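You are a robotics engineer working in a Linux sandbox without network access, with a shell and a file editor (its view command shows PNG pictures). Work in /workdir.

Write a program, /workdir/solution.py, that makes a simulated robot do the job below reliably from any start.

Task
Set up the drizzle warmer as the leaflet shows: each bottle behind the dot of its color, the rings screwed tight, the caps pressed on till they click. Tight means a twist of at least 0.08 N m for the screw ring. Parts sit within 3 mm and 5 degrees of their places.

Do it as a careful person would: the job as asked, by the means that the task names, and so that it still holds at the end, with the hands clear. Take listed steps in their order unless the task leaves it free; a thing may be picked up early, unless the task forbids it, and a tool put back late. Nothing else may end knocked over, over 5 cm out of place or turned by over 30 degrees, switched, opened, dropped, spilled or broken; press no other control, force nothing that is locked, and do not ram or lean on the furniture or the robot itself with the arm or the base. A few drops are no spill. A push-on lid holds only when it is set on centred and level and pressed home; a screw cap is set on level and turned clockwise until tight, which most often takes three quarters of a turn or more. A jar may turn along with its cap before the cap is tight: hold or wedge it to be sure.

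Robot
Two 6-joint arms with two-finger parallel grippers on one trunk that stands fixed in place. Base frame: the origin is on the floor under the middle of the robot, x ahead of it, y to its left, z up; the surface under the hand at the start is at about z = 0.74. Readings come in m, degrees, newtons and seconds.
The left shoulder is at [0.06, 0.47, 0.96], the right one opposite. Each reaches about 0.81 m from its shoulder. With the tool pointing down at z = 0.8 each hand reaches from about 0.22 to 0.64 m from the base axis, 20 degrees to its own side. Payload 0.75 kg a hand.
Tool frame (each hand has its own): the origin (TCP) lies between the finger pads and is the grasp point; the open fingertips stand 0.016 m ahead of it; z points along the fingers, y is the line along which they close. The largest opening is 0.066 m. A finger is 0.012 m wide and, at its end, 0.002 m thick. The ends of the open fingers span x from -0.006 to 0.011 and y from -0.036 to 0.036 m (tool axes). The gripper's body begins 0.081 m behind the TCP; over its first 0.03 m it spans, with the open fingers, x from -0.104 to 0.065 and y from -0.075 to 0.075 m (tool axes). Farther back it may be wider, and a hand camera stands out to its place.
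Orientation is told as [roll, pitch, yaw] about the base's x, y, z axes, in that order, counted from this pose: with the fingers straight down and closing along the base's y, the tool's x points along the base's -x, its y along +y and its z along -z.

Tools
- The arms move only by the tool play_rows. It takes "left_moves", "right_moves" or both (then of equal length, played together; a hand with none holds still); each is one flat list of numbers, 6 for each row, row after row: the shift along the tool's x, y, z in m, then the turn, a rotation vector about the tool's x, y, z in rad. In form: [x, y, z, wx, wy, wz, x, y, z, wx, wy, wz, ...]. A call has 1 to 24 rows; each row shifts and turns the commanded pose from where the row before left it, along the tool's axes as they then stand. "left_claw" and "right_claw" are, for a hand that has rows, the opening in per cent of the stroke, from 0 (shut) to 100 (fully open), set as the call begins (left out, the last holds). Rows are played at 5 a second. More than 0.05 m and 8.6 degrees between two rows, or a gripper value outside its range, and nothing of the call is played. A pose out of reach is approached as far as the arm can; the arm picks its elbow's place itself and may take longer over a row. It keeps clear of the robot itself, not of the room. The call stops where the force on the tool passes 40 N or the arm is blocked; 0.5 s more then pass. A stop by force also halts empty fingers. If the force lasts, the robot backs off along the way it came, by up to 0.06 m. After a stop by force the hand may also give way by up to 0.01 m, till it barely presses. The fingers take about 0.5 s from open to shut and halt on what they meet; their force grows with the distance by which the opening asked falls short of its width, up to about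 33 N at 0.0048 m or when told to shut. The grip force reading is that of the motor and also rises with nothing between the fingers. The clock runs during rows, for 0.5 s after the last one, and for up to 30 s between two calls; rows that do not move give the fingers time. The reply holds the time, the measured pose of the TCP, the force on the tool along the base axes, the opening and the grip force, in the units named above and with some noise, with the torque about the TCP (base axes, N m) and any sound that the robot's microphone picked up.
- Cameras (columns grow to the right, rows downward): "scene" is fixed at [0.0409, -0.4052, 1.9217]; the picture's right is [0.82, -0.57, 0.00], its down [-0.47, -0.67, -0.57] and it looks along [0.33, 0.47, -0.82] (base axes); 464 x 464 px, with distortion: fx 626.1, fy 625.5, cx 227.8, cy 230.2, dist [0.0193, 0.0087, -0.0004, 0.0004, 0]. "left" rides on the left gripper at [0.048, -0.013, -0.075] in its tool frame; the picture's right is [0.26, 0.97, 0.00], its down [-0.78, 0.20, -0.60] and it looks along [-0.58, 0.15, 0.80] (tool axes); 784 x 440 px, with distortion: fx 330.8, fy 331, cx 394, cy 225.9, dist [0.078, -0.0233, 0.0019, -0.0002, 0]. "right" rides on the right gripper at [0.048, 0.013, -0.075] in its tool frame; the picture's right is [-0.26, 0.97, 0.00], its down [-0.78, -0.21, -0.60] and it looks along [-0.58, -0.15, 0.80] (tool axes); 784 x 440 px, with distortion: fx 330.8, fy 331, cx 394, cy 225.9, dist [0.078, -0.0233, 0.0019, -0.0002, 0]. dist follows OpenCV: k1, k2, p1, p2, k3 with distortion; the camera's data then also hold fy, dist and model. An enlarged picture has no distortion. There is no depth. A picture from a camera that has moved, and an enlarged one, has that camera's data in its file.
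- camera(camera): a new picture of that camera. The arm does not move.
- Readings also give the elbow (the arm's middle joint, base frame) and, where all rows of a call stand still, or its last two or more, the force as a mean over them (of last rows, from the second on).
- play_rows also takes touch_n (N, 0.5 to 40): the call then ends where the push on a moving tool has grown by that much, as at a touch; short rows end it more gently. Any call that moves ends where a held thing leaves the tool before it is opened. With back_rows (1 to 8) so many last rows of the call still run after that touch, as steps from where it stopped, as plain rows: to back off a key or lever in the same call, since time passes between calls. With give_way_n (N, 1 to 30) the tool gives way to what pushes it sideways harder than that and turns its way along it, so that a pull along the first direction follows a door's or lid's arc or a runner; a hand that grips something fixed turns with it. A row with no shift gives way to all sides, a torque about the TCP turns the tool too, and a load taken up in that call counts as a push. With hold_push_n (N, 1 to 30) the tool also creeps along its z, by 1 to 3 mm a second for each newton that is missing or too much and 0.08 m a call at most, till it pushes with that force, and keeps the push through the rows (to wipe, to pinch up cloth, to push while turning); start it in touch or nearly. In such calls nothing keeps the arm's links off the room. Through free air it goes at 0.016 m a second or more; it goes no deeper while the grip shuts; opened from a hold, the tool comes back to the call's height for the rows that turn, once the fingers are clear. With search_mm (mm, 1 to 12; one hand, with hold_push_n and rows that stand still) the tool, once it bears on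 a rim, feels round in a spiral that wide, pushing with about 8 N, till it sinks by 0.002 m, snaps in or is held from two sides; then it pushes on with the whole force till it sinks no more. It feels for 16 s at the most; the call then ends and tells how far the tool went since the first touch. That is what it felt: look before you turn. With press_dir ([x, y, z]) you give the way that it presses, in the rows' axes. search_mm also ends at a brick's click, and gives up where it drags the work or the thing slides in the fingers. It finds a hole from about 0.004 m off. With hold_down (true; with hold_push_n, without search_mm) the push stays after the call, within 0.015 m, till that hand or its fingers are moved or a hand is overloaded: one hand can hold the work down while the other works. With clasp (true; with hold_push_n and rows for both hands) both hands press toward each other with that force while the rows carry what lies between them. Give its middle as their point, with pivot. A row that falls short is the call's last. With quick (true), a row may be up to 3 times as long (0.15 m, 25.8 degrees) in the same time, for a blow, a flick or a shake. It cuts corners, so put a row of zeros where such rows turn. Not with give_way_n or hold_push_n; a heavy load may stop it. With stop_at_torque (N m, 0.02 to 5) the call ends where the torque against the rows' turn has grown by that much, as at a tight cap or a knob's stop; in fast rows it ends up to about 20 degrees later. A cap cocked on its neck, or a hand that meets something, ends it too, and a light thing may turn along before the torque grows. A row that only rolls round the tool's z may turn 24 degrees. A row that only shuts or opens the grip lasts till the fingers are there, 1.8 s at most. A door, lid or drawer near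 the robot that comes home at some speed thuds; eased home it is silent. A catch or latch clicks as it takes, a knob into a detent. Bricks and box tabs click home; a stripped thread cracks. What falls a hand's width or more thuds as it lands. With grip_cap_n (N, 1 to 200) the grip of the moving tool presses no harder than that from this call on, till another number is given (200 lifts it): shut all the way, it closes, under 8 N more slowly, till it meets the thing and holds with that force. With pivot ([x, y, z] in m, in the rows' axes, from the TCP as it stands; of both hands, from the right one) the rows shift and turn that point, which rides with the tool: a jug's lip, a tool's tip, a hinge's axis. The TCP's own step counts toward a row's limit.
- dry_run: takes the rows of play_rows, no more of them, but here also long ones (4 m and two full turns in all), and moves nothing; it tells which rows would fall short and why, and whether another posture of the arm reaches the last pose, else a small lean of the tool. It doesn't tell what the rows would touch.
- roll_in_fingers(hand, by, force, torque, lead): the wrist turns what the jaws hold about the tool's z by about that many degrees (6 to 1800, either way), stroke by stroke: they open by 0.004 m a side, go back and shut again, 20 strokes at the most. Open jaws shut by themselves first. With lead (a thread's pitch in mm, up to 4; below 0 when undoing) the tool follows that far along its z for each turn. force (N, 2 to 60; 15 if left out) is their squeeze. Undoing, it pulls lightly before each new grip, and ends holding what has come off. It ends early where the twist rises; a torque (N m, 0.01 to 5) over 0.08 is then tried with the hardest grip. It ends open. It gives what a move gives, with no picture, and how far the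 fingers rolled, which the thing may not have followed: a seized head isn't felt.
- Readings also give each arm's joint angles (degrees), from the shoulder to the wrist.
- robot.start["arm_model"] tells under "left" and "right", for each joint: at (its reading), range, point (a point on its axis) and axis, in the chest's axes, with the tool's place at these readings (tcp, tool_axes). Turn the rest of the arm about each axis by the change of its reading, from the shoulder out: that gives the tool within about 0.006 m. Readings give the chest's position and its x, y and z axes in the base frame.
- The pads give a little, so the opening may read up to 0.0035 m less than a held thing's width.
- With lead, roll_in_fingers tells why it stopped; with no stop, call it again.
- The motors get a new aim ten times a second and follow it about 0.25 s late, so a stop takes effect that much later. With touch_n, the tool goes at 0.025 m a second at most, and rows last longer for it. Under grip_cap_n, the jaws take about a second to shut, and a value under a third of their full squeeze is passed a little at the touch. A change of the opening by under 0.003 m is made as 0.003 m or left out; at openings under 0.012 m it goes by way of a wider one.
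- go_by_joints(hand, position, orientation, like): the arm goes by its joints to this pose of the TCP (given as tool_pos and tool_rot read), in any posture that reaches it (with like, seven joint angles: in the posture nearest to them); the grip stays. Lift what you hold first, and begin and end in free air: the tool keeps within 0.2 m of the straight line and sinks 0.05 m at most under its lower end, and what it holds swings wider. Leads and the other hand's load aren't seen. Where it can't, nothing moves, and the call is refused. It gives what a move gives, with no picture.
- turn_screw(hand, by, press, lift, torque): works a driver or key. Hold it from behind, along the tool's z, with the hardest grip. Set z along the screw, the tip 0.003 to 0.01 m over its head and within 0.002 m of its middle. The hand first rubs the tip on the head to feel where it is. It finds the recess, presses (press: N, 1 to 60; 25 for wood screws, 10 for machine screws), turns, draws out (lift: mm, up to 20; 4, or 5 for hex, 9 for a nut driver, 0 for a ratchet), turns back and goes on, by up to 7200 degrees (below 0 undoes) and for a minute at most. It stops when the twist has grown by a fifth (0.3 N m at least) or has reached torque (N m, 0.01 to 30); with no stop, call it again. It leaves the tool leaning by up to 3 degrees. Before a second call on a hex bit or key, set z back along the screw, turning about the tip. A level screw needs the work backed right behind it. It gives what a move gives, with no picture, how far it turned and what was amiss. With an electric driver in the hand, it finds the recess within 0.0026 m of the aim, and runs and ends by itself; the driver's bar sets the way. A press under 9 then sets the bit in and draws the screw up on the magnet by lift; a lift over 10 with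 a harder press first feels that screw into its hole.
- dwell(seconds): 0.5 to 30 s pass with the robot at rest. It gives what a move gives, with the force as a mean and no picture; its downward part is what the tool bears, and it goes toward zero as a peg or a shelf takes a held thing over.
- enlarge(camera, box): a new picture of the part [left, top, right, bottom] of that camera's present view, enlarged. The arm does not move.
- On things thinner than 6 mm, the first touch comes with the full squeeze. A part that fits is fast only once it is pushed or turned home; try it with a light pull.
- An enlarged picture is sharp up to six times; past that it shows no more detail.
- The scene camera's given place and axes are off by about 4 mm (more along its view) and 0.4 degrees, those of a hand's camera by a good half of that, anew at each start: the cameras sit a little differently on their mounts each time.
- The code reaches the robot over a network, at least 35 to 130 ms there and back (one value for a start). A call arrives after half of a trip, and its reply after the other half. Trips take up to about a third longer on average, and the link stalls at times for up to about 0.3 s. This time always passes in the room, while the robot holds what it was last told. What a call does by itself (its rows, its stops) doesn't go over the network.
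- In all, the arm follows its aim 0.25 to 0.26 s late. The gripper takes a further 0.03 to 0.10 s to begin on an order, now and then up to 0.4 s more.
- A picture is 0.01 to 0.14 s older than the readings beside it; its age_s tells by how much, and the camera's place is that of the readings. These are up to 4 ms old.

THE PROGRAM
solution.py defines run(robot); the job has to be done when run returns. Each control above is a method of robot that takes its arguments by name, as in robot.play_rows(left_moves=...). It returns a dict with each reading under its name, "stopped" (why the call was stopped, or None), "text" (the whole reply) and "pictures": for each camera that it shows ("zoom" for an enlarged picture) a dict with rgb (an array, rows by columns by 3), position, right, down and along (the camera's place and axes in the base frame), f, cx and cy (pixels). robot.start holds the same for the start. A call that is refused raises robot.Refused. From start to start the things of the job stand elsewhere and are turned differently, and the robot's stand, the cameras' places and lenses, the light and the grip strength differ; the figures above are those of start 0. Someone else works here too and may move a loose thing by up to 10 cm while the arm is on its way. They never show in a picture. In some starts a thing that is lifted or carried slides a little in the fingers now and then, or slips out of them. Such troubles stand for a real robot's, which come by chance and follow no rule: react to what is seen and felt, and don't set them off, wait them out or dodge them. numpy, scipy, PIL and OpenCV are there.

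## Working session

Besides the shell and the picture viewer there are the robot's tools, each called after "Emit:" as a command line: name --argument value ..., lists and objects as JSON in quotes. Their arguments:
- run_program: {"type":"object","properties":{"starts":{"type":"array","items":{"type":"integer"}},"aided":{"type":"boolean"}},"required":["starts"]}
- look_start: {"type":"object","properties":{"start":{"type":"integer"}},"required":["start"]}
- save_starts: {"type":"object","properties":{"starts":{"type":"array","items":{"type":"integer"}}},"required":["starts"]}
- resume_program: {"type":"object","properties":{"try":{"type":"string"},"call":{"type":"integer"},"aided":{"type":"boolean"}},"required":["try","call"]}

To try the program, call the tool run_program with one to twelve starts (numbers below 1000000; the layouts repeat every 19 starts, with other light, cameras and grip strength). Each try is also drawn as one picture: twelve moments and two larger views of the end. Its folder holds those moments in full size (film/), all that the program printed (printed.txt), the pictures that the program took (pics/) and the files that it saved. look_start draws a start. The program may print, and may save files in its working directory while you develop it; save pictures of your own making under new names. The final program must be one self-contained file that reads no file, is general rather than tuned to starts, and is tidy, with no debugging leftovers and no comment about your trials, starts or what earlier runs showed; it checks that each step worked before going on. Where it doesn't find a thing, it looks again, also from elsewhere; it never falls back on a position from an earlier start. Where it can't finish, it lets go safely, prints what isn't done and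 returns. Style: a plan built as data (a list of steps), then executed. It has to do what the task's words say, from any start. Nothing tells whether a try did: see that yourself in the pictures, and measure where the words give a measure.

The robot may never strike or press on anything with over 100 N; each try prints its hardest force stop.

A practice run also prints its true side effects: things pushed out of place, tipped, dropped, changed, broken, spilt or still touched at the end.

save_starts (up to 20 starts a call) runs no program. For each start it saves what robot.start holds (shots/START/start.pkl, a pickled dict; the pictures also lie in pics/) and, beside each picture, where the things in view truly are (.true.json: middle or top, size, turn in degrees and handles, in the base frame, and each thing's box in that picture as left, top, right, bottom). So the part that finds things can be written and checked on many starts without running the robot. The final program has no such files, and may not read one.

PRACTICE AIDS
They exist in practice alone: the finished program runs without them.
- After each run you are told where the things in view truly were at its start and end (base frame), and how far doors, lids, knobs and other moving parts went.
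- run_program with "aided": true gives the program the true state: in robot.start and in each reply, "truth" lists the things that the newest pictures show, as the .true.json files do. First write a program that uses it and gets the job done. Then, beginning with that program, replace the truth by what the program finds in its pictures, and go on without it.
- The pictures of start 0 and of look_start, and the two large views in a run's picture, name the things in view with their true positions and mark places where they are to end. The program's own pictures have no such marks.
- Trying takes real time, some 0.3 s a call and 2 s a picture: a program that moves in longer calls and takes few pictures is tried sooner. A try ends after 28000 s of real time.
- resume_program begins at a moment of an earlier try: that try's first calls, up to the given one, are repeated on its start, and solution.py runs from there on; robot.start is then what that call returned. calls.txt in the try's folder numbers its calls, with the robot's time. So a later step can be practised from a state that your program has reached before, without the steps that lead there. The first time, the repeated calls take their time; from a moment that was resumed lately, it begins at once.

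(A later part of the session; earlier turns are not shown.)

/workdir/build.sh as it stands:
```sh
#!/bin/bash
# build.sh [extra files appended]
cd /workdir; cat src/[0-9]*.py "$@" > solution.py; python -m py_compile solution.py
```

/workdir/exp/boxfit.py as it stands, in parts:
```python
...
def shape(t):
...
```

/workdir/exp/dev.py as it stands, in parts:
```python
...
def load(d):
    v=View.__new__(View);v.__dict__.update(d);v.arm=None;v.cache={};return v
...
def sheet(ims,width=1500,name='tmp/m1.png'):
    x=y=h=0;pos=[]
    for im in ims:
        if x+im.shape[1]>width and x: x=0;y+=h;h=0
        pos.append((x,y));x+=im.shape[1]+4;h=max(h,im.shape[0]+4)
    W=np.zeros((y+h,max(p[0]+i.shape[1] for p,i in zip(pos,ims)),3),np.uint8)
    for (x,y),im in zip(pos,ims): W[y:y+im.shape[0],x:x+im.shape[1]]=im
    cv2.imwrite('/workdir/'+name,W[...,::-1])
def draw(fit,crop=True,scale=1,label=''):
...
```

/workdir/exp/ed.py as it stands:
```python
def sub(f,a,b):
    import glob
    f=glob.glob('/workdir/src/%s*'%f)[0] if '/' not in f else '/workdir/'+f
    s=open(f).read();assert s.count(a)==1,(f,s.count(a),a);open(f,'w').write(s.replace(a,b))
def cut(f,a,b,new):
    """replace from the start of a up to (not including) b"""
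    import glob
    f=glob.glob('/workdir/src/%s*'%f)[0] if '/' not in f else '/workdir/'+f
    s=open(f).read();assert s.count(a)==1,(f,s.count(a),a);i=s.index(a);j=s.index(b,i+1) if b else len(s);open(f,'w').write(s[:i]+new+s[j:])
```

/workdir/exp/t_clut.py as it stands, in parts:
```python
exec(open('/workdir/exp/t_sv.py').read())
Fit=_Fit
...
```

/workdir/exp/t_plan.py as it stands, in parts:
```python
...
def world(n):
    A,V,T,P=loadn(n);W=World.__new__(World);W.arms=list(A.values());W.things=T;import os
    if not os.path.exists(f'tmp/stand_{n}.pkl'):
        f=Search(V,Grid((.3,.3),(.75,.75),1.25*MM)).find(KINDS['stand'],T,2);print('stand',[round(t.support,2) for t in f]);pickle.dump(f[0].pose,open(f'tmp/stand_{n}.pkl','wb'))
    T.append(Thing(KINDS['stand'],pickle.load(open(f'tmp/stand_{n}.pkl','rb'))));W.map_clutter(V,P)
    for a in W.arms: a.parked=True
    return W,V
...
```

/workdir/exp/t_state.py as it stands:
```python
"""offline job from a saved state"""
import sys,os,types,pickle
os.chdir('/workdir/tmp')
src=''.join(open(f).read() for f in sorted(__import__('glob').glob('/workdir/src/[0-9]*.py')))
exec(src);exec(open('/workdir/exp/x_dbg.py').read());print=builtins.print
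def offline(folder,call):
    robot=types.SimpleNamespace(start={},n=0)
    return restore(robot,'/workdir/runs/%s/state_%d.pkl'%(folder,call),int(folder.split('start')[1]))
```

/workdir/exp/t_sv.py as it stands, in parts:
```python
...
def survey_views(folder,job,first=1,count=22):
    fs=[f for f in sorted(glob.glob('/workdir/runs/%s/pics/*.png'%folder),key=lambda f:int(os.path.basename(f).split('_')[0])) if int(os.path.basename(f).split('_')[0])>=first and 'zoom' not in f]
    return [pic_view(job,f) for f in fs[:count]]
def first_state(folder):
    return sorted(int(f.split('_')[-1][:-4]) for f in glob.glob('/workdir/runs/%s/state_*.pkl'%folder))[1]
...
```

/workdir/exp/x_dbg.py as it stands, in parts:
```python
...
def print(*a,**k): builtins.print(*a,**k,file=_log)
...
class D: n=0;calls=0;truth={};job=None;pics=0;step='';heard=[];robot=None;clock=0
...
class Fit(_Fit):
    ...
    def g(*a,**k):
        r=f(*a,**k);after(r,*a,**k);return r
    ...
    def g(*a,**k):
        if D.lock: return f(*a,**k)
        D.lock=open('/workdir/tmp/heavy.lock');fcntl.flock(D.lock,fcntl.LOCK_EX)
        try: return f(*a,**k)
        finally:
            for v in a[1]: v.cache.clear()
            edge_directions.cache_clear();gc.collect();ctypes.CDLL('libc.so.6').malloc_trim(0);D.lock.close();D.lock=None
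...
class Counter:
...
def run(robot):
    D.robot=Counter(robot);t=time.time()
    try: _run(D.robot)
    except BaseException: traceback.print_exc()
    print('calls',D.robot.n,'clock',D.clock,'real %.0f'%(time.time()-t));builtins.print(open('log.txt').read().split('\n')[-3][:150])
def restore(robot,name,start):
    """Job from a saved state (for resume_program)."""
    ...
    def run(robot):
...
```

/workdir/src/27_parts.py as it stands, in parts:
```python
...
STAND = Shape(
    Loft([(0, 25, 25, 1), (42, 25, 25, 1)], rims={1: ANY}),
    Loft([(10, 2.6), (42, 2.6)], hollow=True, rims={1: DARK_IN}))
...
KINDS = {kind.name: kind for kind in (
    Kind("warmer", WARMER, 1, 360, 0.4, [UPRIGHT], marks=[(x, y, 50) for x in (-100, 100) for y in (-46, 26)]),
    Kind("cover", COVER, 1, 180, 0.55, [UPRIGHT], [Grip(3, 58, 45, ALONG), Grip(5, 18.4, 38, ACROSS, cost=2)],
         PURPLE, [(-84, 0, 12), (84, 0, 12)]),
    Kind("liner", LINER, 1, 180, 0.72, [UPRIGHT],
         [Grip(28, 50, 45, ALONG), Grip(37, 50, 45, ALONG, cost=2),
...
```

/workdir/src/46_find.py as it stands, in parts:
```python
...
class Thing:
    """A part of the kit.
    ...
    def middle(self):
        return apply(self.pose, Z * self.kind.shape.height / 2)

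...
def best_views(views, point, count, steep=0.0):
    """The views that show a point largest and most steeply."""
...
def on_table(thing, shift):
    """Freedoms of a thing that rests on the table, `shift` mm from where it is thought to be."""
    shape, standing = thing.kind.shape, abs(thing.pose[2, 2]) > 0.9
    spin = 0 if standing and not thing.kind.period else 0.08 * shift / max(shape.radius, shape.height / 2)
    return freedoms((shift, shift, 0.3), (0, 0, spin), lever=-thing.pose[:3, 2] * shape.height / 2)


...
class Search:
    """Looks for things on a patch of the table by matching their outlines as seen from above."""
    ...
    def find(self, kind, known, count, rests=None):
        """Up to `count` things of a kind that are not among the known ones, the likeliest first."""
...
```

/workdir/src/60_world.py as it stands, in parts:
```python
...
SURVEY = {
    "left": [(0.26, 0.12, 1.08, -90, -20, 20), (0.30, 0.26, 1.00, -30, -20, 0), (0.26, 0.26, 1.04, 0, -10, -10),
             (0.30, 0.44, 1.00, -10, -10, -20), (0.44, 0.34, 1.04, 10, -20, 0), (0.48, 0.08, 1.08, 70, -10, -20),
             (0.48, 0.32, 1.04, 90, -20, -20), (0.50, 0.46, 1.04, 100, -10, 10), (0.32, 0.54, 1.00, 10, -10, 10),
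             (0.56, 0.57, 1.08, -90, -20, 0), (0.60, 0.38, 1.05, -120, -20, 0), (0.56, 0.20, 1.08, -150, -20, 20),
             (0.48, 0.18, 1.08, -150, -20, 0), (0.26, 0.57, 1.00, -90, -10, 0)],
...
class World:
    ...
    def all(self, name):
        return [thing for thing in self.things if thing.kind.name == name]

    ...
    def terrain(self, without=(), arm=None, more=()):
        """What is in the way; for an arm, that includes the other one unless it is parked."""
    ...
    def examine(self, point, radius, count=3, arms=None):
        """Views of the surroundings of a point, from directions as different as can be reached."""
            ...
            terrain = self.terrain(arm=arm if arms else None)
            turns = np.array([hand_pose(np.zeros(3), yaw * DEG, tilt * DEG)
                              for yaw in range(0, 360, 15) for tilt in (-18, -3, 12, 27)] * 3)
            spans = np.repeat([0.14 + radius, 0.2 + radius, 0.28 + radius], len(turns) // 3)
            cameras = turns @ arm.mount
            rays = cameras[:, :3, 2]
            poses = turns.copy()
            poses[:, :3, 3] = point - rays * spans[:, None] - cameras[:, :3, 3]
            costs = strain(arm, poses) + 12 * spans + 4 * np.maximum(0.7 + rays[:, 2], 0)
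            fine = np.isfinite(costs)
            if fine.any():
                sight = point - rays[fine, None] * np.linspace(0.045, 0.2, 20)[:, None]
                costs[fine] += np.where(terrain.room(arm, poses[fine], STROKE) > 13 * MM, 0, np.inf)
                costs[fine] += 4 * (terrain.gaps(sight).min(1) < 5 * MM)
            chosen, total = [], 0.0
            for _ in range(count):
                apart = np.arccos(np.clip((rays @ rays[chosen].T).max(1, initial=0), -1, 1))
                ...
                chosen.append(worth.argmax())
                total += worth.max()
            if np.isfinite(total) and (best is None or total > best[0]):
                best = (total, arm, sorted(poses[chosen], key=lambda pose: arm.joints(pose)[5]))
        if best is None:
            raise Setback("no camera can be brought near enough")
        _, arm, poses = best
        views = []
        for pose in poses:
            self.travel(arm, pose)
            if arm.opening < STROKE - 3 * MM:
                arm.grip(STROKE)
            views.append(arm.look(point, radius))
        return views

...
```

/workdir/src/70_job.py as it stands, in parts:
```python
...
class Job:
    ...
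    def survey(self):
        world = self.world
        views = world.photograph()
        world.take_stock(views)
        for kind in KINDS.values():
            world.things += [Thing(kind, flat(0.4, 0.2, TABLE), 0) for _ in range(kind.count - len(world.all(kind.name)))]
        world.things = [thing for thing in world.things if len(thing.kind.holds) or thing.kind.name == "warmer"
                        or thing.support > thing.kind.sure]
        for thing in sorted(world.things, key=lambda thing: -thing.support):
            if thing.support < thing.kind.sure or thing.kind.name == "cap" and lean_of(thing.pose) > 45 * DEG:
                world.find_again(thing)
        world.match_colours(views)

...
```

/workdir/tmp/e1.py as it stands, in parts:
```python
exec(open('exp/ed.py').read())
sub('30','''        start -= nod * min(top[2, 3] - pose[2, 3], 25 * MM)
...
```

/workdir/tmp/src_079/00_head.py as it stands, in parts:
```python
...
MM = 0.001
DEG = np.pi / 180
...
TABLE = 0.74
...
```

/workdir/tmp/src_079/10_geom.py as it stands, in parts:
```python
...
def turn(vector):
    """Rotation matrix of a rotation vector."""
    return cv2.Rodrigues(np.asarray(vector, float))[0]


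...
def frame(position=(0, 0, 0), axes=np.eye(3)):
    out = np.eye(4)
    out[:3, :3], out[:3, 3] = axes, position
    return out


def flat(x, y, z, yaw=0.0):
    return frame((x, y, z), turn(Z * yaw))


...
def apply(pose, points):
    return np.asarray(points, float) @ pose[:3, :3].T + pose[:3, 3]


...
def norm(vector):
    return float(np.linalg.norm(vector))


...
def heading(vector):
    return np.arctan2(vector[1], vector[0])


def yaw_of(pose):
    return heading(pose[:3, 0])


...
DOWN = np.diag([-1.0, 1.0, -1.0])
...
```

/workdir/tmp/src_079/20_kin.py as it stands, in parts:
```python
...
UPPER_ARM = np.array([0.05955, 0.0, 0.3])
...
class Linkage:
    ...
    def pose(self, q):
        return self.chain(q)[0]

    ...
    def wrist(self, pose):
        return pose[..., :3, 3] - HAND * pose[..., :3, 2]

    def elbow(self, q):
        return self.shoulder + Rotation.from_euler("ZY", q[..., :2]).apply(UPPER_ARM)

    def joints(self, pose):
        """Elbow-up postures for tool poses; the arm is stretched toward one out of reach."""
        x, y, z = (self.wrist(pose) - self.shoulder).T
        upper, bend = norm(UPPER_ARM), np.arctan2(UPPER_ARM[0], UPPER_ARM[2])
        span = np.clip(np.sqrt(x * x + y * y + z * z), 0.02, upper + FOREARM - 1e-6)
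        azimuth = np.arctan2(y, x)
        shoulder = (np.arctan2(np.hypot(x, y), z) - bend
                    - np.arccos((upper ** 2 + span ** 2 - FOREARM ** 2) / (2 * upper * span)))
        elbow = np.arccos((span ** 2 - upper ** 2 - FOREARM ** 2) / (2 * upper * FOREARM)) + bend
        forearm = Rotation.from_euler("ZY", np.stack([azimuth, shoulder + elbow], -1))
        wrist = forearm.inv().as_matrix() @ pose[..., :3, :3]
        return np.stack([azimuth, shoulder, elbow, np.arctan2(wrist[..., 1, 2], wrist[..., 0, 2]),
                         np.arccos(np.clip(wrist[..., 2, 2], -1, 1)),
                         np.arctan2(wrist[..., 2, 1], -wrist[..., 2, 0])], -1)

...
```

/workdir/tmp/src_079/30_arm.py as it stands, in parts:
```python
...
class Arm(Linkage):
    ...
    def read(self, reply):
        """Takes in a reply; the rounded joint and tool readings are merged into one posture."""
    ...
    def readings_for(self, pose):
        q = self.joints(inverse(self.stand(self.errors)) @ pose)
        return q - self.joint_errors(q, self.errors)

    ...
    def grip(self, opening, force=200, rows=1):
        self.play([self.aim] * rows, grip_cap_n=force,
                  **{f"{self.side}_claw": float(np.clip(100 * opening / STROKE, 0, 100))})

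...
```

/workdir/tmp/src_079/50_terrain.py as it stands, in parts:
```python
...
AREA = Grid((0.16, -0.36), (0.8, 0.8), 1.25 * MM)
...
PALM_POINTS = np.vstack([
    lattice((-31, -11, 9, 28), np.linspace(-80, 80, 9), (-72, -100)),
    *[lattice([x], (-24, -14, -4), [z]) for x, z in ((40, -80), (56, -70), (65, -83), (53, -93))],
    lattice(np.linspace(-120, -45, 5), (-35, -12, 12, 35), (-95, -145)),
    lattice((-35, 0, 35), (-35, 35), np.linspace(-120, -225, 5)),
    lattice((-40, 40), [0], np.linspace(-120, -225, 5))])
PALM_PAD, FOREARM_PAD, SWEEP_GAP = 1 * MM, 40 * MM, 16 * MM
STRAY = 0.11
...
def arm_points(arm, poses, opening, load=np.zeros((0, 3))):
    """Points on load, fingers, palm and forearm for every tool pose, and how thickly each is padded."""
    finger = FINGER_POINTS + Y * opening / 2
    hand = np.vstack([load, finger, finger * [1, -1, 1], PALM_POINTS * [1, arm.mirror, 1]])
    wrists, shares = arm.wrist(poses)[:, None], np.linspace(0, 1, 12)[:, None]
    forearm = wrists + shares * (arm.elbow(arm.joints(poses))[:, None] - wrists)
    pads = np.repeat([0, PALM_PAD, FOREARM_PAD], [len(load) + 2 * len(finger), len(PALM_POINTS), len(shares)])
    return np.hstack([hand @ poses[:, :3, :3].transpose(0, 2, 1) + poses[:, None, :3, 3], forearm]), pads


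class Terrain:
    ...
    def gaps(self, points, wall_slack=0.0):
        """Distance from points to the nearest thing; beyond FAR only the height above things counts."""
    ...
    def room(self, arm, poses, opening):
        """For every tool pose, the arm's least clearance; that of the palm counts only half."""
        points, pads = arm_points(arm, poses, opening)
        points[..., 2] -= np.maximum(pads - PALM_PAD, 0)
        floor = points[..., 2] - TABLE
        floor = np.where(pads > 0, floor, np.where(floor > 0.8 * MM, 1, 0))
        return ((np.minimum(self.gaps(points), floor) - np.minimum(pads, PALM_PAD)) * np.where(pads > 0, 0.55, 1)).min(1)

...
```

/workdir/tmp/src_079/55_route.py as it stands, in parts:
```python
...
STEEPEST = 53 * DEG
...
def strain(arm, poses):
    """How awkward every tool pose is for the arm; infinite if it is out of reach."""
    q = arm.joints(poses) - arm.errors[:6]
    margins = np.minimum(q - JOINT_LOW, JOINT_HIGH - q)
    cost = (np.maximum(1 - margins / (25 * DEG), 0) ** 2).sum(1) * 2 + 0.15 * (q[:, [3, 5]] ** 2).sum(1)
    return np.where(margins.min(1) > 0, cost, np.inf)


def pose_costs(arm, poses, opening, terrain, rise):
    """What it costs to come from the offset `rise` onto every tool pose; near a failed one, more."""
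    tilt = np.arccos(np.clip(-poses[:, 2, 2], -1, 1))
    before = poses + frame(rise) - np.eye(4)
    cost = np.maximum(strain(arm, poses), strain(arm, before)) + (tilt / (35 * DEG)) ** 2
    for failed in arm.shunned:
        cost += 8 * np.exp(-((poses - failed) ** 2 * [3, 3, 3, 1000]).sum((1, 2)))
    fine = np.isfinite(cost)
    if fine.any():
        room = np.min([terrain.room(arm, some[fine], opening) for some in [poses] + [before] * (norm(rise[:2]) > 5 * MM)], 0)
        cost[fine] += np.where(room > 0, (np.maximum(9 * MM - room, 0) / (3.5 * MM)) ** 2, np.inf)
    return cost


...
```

View /workdir/tmp/m1.png

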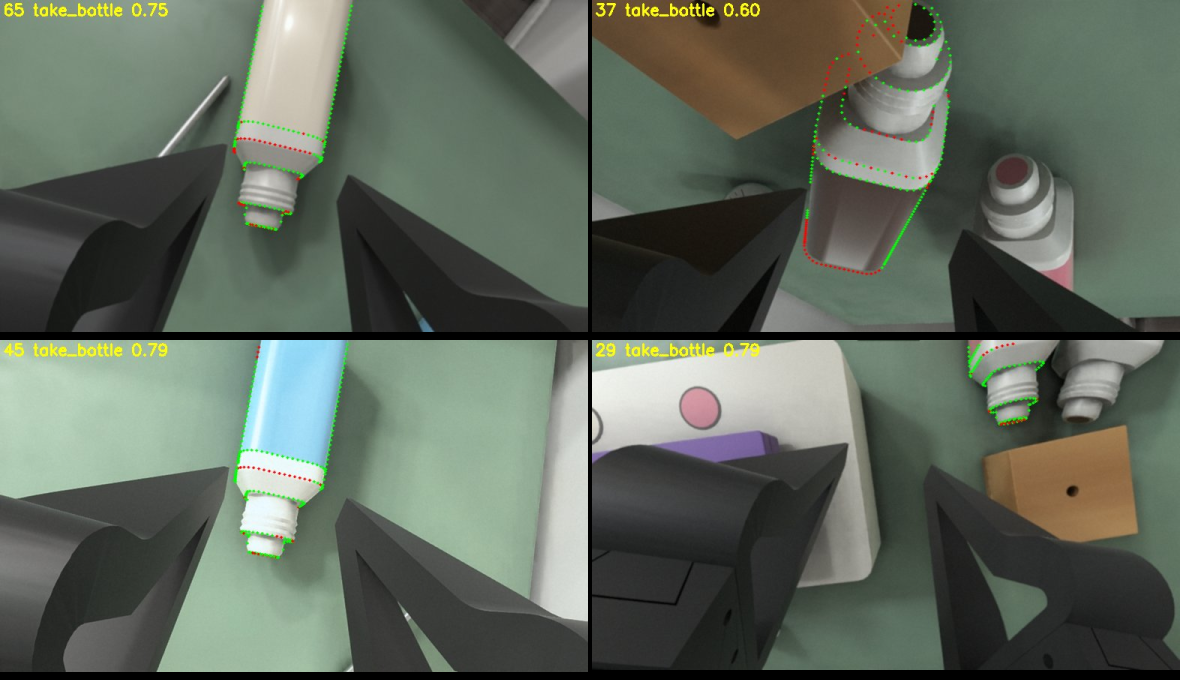

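```bash
cd /workdir && cat > exp/t_416.py <<'EOF'
import os,sys,time
os.chdir('/workdir/tmp')
exec(open('/workdir/exp/dev.py').read())
P=print
exec(open('/workdir/exp/x_dbg.py').read())
class R: start={};n=0
D.robot=R
K=KINDS['bottle']
for run,state,mid,yaw,pitch in(('085_start415',500,(.3127,.4658),None,52.5),('083_start400',554,(.3113,.4744),None,52.5),('085_start570',561,(.48,.552),None,-52.5)):
    st=max(int(f.split('_')[-1][:-4]) for f in glob.glob(f'/workdir/runs/{run}/state_*.pkl') if int(f.split('_')[-1][:-4])<=state+60)
    job=restore(R,f'/workdir/runs/{run}/state_{st}.pkl',int(run[-3:]));w=job.world;a=w.arms[0]
    b=min(w.all('bottle'),key=lambda b:norm(b.middle[:2]-mid));P(run,st,b.middle/MM,heading(b.pose[:3,2])/DEG,'wall',w.wall,'stand',[s.middle/MM for s in w.all('stand')])
    for t in w.things: t.lost=False
    terr=w.terrain([b])
    for h in K.holds:
        t=b.pose@h.tool
        if h.grip.width<.03 and abs(h.pitch/DEG-pitch)<1 and -t[2,2]>.6 and abs(t[2,1])<.05:
            pts,pads=arm_points(a,t[None],h.grip.opening);pts=pts[0];g=terr.gaps(pts);o=np.argsort(g)[:3];P(' q',a.joints(t)/DEG,'room',terr.room(a,t[None],h.grip.opening)/MM,pts[o]/MM,g[o]/MM)
            o=np.argsort(pts[:-12,0])[:12:2];P(pts[o].T/MM)
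EOF
python exp/t_416.py; grep stock runs/085_start570/log.txt; ls runs/085_start415/film
```

```text
085_start415 557 [ 312.6  465.8  756.9] 27.532678686075457 wall 0.75375 stand []
 q [ 11.5  37.3 105.2 -11.9  73.7  -8.2] room [ 7.8] [[ 378.2  468.8  764.0]
 [ 373.3  466.4  768.1]
 [ 385.0  469.2  768.1]] [ 10.2  11.7  11.7]
[[ 334.2  335.1  336.3  336.7  337.6  337.8]
 [ 499.9  498.1  499.2  501.1  500.5  503.4]
 [ 757.7  757.8  760.9  755.6  764.5  758.3]]
083_start400 554 [ 311.3  474.4  757.7] -2.9328781515008653 wall 0.6512500000000001 stand []
 q [ -0.6  38.8 101.7   1.5  76.9   1.5] room [ 15.3] [[ 378.6  501.9  767.5]
 [ 385.9  504.9  772.1]
 [ 394.1  508.2  777.3]] [ 30.5  31.6  33.1]
[[ 345.1  346.6  347.1  347.9  348.3  348.7]
 [ 452.5  451.0  490.8  452.3  449.2  491.1]
 [ 759.2  762.3  759.2  757.1  766.0  762.3]]
085_start570 561 [ 479.6  552.8  757.5] -43.77161330967692 wall 0.75375 stand []
 q [  -3.5   55.7   64.3   23.2   90.3 -145.9] room [ 8.8] [[ 521.4  447.4  800.5]
 [ 515.8  453.4  792.9]
 [ 589.0  453.6  797.8]] [ 14.5  15.3  16.9]
[[ 461.3  472.0  482.5  483.3  484.9  487.9]
 [ 521.9  511.6  439.3  500.8  464.7  486.5]
 [ 920.0  908.6  835.4  959.6  847.5  812.1]]
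  stock war65 cov66 lin52 sta52 bot62 bot56 bot54 bot49 rin67 rin66 rin62 rin57 cap79 cap78 cap76 cap73 the74 noz78 noz76 noz64 noz43 wall 0.754
00_0s.png
01_35s.png
02_70s.png
03_168s.png
04_240s.png
05_333s.png
06_459s.png
07_642s.png
08_834s.png
09_1026s.png
10_1198s.png
11_1378s.png
```

View /workdir/start0/pics/000_scene.png

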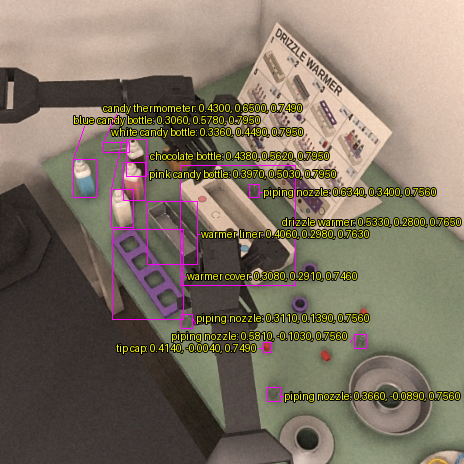

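```bash
cd /workdir && for f in runs/0[678]*_start*/log.txt; do s=${f#*start}; s=${s%/*}; echo "$((s%19)) $(grep -o ' sta[0-9][0-9]*' $f | head -1)"; done | grep sta | sort -n | awk '{a[$1]=a[$1] " " substr($2,4)} END{for(k=0;k<19;k++) print k,a[k]}'; cat exp/t_sv.py | head -30; ls shots/0 shots/0/pics; python - <<'EOF'
import json,glob
for k in range(19):
    names={}
    for f in glob.glob(f'/workdir/shots/{k}/pics/*.true.json'):
        d=json.load(open(f))
        for t in (d if isinstance(d,list) else d.get('things',[])):
            if 'stand' in t['name'] or 'block' in t['name'] or 'holder' in t['name']: names[t['name']]=t.get('centre')
    print(k,names,end='; ')
EOF
```

```text
0  49 52 52 59 63 64 65
1  55 59 61 65
2  89 90 91 92 92 92 93 93 93 94 94 94 94 95 95
3  50 53 59 65 65
4  74 89 89
5  86 92
6  85 88 94
7  94 97
8  79 91 94
9  93 95
10  89 91 91
11  94 95
12  81 96
13  90 92 93 93
14  57 64 64 72 84
15  59 77 78 86 91 94 94
16  56 62
17  59 85
18  58 70 71 75 76
"""survey views of a run, rebuilt from its pictures"""
exec(open('/workdir/exp/t_state.py').read())
import glob,json
def pic_view(job,f):
    d=json.load(open(f[:-4]+'.json'));d['rgb']=cv2.imread(f)[...,::-1]
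    cam=frame(d['position'],np.array([d[k] for k in('right','down','along')]).T)
    side=os.path.basename(f)[4:-4].split('_')[-1]
    best=None
    for arm in job.world.arms:
        if side not in('zoom',arm.side): continue
        tool=frame(cam[:3,3],turn(rotvec(cam[:3,:3])))@inverse(arm.mount)
        arm.q=arm.joints(tool);arm.opening=STROKE
        return View(d,arm)
def survey_views(folder,job,first=1,count=22):
    fs=[f for f in sorted(glob.glob('/workdir/runs/%s/pics/*.png'%folder),key=lambda f:int(os.path.basename(f).split('_')[0])) if int(os.path.basename(f).split('_')[0])>=first and 'zoom' not in f]
    return [pic_view(job,f) for f in fs[:count]]
def first_state(folder):
    return sorted(int(f.split('_')[-1][:-4]) for f in glob.glob('/workdir/runs/%s/state_*.pkl'%folder))[1]
def true_things(start):
    T=[]
    for f in glob.glob('/workdir/shots/%d/pics/*.true.json'%(start%19)):
        d=json.load(open(f));T+=d if isinstance(d,list) else d.get('things',[])
    return T
shots/0:
pics
start.pkl

shots/0/pics:
000_left.json
000_left.png
000_left.true.json
000_right.json
000_right.png
000_right.true.json
000_scene.json
000_scene.png
000_scene.true.json
0 {}; 1 {}; 2 {}; 3 {}; 4 {}; 5 {}; 6 {}; 7 {}; 8 {}; 9 {}; 10 {}; 11 {}; 12 {}; 13 {}; 14 {}; 15 {}; 16 {}; 17 {}; 18 {}; 
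```

```bash
cd /workdir && cat exp/t_state.py | head -20; grep -H -o " sta[0-9]*" runs/08[35]*/log.txt | grep -E "sta[0-6][0-9]"; cat > exp/t_stand.py <<'EOF'
import os,sys,time,json
os.chdir('/workdir/tmp')
exec(open('/workdir/exp/dev.py').read())
P=print
exec(open('/workdir/exp/x_dbg.py').read());Fit=_Fit
class R: start={};n=0
D.robot=R
exec(open('/workdir/exp/t_sv.py').read().replace("exec(open('/workdir/exp/t_state.py').read())",""))
ims=[]
for run in sys.argv[1:]:
    job=restore(R,f'/workdir/runs/{run}/state_{first_state(run)}.pkl',int(run[-3:]));w=job.world
    views=survey_views(run,job);known=[t for t in w.things if t.kind.shape.long]
    f=Search(views,AREA).find(KINDS['stand'],known,1);P(run,[(t.support,t.middle/MM,yaw_of(t.pose)/DEG) for t in f])
    t=f[0];vs=best_views(views,t.middle,5);g=Fit(STAND,t.pose,vs,on_table(t,3));P('  refit',g.support)
    ims+=draw(g,scale=2.5,label=run[-3:])[:4]
sheet(ims,1700)
EOF
time python exp/t_stand.py 085_start570 083_start400 085_start415 083_start402
```

```text
"""offline job from a saved state"""
import sys,os,types,pickle
os.chdir('/workdir/tmp')
src=''.join(open(f).read() for f in sorted(__import__('glob').glob('/workdir/src/[0-9]*.py')))
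exec(src);exec(open('/workdir/exp/x_dbg.py').read());print=builtins.print
def offline(folder,call):
    robot=types.SimpleNamespace(start={},n=0)
    return restore(robot,'/workdir/runs/%s/state_%d.pkl'%(folder,call),int(folder.split('start')[1]))
runs/083_start399/log.txt: sta59
runs/083_start400/log.txt: sta55
runs/083_start402/log.txt: sta53
runs/083_start413/log.txt: sta64
runs/083_start570/log.txt: sta52
runs/085_start413/log.txt: sta64
runs/085_start415/log.txt: sta56
runs/085_start417/log.txt: sta58
runs/085_start570/log.txt: sta52
085_start570 [(0.8755814426889166, array([ 539.4,  532.6,  761.2]), np.float64(-0.5083027029234696))]
  refit 0.881250390256888
083_start400 [(0.9609064974373375, array([ 485.5,  427.7,  760.8]), np.float64(-0.09880047544562956))]
  refit 0.9664660379080103
085_start415 [(0.6422517239858679, array([ 486.5,  529.6,  761.1]), np.float64(-0.31293896243076663))]
  refit 0.6336023107904706
083_start402 [(0.9202340549893118, array([ 484.8,  432.1,  761.0]), np.float64(0.4952000083217866))]
  refit 0.9188479194021704
real	0m31.036s
user	0m41.022s
sys	0m0.640s
```

View /workdir/tmp/m1.png

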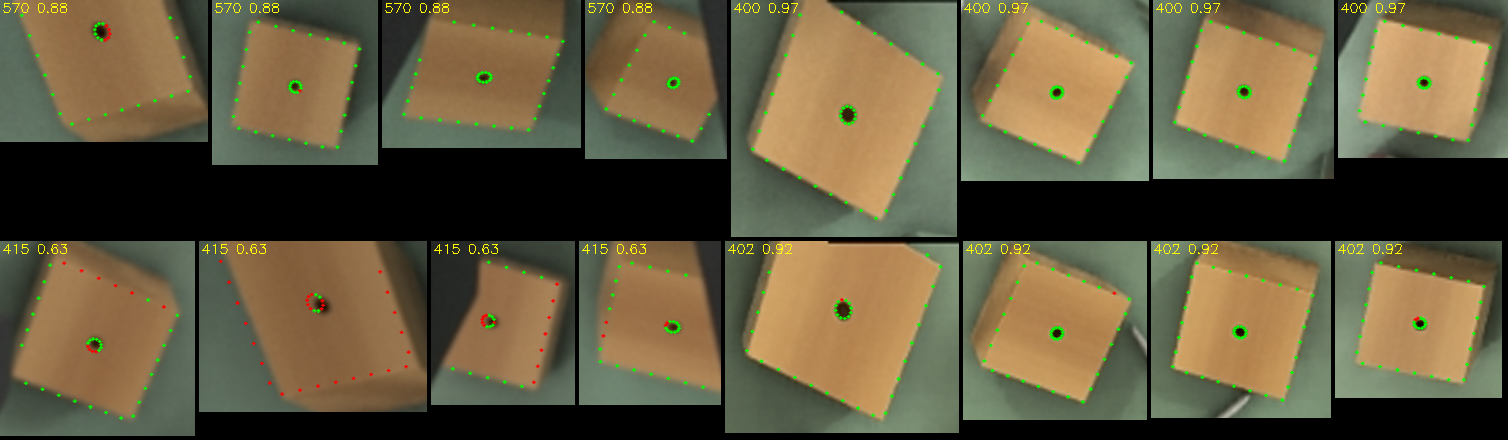

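```bash
cd /workdir && python - <<'EOF'
exec(open('exp/ed.py').read())
sub('70','''        for kind in KINDS.values():
            world.things += [Thing(kind, flat(0.4, 0.2, TABLE), 0) for _ in range(kind.count - len(world.all(kind.name)))]
        world.things = [thing for thing in world.things if len(thing.kind.holds) or thing.kind.name == "warmer"
                        or thing.support > thing.kind.sure]
        for thing in sorted(world.things, key=lambda thing: -thing.support):
''','''        needed = [kind for kind in KINDS.values() if kind.name != "stand"]
        for kind in needed:
            world.things += [Thing(kind, flat(0.4, 0.2, TABLE), 0) for _ in range(kind.count - len(world.all(kind.name)))]
        for thing in sorted((thing for thing in world.things if thing.kind in needed), key=lambda thing: -thing.support):
''')
sub('20','''    def joints(self, pose):''','''    def elbow_back(self, q):
        """The outer corner of the bent upper arm."""
        return self.shoulder + Rotation.from_euler("ZY", q[..., :2]).apply(UPPER_ARM * Z)

    def joints(self, pose):''')
sub('50','''    """Points on load, fingers, palm and forearm for every tool pose, and how thickly each is padded."""''','''    """Points on load, fingers, palm, forearm and elbow for every tool pose, and how thickly each is padded."""''')
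sub('50','''    wrists, shares = arm.wrist(poses)[:, None], np.linspace(0, 1, 12)[:, None]
    forearm = wrists + shares * (arm.elbow(arm.joints(poses))[:, None] - wrists)
    pads = np.repeat([0, PALM_PAD, FOREARM_PAD], [len(load) + 2 * len(finger), len(PALM_POINTS), len(shares)])
''','''    q, wrists = arm.joints(poses), arm.wrist(poses)[:, None]
    forearm = np.hstack([wrists + np.linspace(0, 1, 12)[:, None] * (arm.elbow(q)[:, None] - wrists),
                         arm.elbow_back(q)[:, None] + Y * ELBOW_RADIUS])
    pads = np.repeat([0, PALM_PAD, FOREARM_PAD], [len(load) + 2 * len(finger), len(PALM_POINTS), forearm.shape[1]])
''')
sub('50','PALM_PAD, FOREARM_PAD, SWEEP_GAP = 1 * MM, 40 * MM, 16 * MM','PALM_PAD, FOREARM_PAD, ELBOW_RADIUS, SWEEP_GAP = np.array([1, 40, 50, 16]) * MM')
sub('55','''def pose_costs(arm, poses, opening, terrain, rise):
    """What it costs to come from the offset `rise` onto every tool pose; near a failed one, more."""''','''def misgivings(arm, poses):
    """A cost for every tool pose that is near one where the arm has failed."""
    return sum(8 * np.exp(-((poses - failed) ** 2 * [3, 3, 3, 1000]).sum((1, 2))) for failed in arm.shunned)


def pose_costs(arm, poses, opening, terrain, rise):
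    """What it costs to come from the offset `rise` onto every tool pose."""''')
sub('55',''' + (tilt / (35 * DEG)) ** 2
    for failed in arm.shunned:
        cost += 8 * np.exp(-((poses - failed) ** 2 * [3, 3, 3, 1000]).sum((1, 2)))
''',''' + (tilt / (35 * DEG)) ** 2 + misgivings(arm, poses)
''')
sub('60','costs = strain(arm, poses) + 12 * spans','costs = strain(arm, poses) + misgivings(arm, poses) + 12 * spans')
sub('60','''        for pose in poses:
            self.travel(arm, pose)
''','''        for pose in poses:
            arm.shunned.append(pose)
            self.travel(arm, pose)
            arm.shunned.pop()
''')
EOF
cat > exp/t_417.py <<'EOF'
exec(open('/workdir/exp/t_state.py').read());P=print
job=offline('085_start416',252);w=job.world;a=w.arms[0]
def travel(arm,pose): q=arm.readings_for(pose);P(pose[:3,3]/MM,q/DEG,'elbow',arm.elbow_back(q)/MM)
w.travel=travel;Arm.look=lambda *a:None;Arm.grip=lambda *a:None
w.examine(np.array([.345,.415,.758]),.073,4)
P('survey', [round(a.elbow_back(a.joints(frame((x, y, z), turn(Z * yaw * DEG) @ turn(X * lean * DEG) @ turn(-Y * tilt * DEG) @ DOWN)))[1],3) for x,y,z,yaw,tilt,lean in SURVEY['left']])
import glob
job=offline('085_start417',max(int(f.split('_')[-1][:-4]) for f in glob.glob('/workdir/runs/085_start417/state_*.pkl')));w=job.world
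b=next(b for b in w.all('bottle') if not b.placed);b.lost=False;k=b.kind;P(b.middle/MM,heading(b.pose[:3,2])/DEG)
terr=w.terrain([b]);tools=b.pose@k.tools;a=w.arms[0]
ok=(-tools[:,2,2]>np.cos(STEEPEST))&(abs(tools[:,2,1])<.6);st=strain(a,tools)
rows=[(terr.room(a,t[None],h.grip.opening)[0]/MM,h.grip.height/MM,h.facing/DEG,h.pitch/DEG,s) for h,t,o,s in zip(k.holds,tools,ok,st) if o and np.isfinite(s)]
P(np.array(sorted(rows)[::-1][:8]))
im=np.clip(w.terrain().layers[...,0]*2,0,255).astype(np.uint8);cv2.imwrite('m1.png',im[::-1][200:600])
EOF
python exp/t_417.py; grep -ho "wall 0.[0-9]*" runs/0[78]*/log.txt | sort | uniq | head -5
```

```text
[ 288.5  259.4  836.4] [ -56.5   14.7  122.3   23.0   58.2 -134.5] elbow [  101.9   406.6  1250.2]
[ 340.1  348.7  928.7] [-10.9  -1.5 120.0 -23.4  67.4 -63.1] elbow [   52.4   471.5  1259.9]
[ 177.5  524.3  929.1] [ 45.3 -43.4 152.2 -17.5  70.6  94.1] elbow [ -85.0  323.7 1178.1]
[ 418.3  546.4  973.9] [ 12.5   1.8 104.9  -3.3  70.0 146.9] elbow [   69.0   472.0  1259.9]
survey [np.float64(0.39), np.float64(0.449), np.float64(0.508), np.float64(0.464), np.float64(0.443), np.float64(0.364), np.float64(0.468), np.float64(0.477), np.float64(0.463), np.float64(0.48), np.float64(0.415), np.float64(0.403), np.float64(0.376), np.float64(0.427)]
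[ 513.6  401.5  757.5] -6.430134651921905
[[  3.8  90.0 330.0  90.0   0.2]
 [  3.8  90.0 150.0 -67.5   4.1]
 [  3.8  90.0 150.0 -75.0   2.4]
 [  3.8  90.0 150.0 -82.5   1.7]
 [  3.8  90.0 150.0 -90.0   1.2]
 [  2.9  90.0 330.0  82.5   0.4]
 [  0.0  90.0 345.0  90.0   0.0]
 [  0.0  90.0 345.0  82.5   0.1]]
wall 0.648
wall 0.650
wall 0.651
wall 0.653
wall 0.655
```

View /workdir/tmp/m1.png

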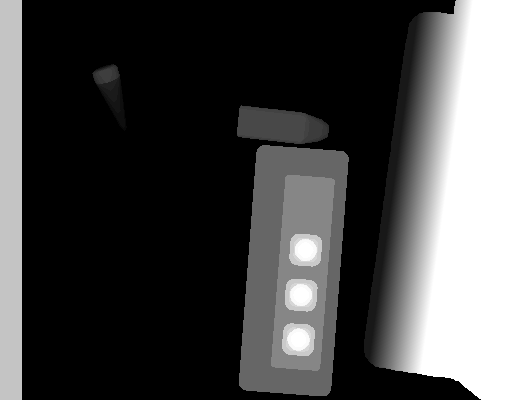

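```bash
cd /workdir && ./build.sh && wc solution.py && python -c "import solution" && grep -nE "open\(|pickle|imwrite|np\.load|np\.save|truth|DEBUG|dbg" solution.py; awk 'length>120' solution.py | wc -l; python -m pyflakes solution.py 2>/dev/null | head; ls src; sed -n 1,60p solution.py
```

```text
  2933  18257 151415 solution.py
34
00_head.py
10_geom.py
20_kin.py
25_view.py
26_shape.py
27_parts.py
30_arm.py
40_calib.py
45_map.py
46_find.py
50_terrain.py
55_route.py
60_world.py
65_handling.py
70_job.py
90_run.py
"""Sets up the drizzle warmer as its leaflet shows.

The arms first calibrate themselves from their own pictures. The plan (see PLAN) is then
worked off step by step; every step looks, acts and checks its result.
Lengths are in metres and angles in radians unless a name or a docstring says otherwise.
"""
import collections
import contextlib
import copy
import functools
import itertools
import re

import cv2
import numpy as np
from scipy import ndimage, sparse
from scipy.spatial import ConvexHull
from scipy.spatial.transform import Rotation

MM = 0.001
DEG = np.pi / 180
X, Y, Z = np.eye(3)
TABLE = 0.74


class Setback(Exception):
    """An attempt did not work out; the step may be tried again."""


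# ---------------------------------------------------------------------------------------------
# Frames
# ---------------------------------------------------------------------------------------------

def turn(vector):
    """Rotation matrix of a rotation vector."""
    return cv2.Rodrigues(np.asarray(vector, float))[0]


def rotvec(matrix):
    return Rotation.from_matrix(matrix).as_rotvec()


def frame(position=(0, 0, 0), axes=np.eye(3)):
    out = np.eye(4)
    out[:3, :3], out[:3, 3] = axes, position
    return out


def flat(x, y, z, yaw=0.0):
    return frame((x, y, z), turn(Z * yaw))


def inverse(pose):
    return frame(-pose[:3, 3] @ pose[:3, :3], pose[:3, :3].T)


def apply(pose, points):
    return np.asarray(points, float) @ pose[:3, :3].T + pose[:3, 3]
```

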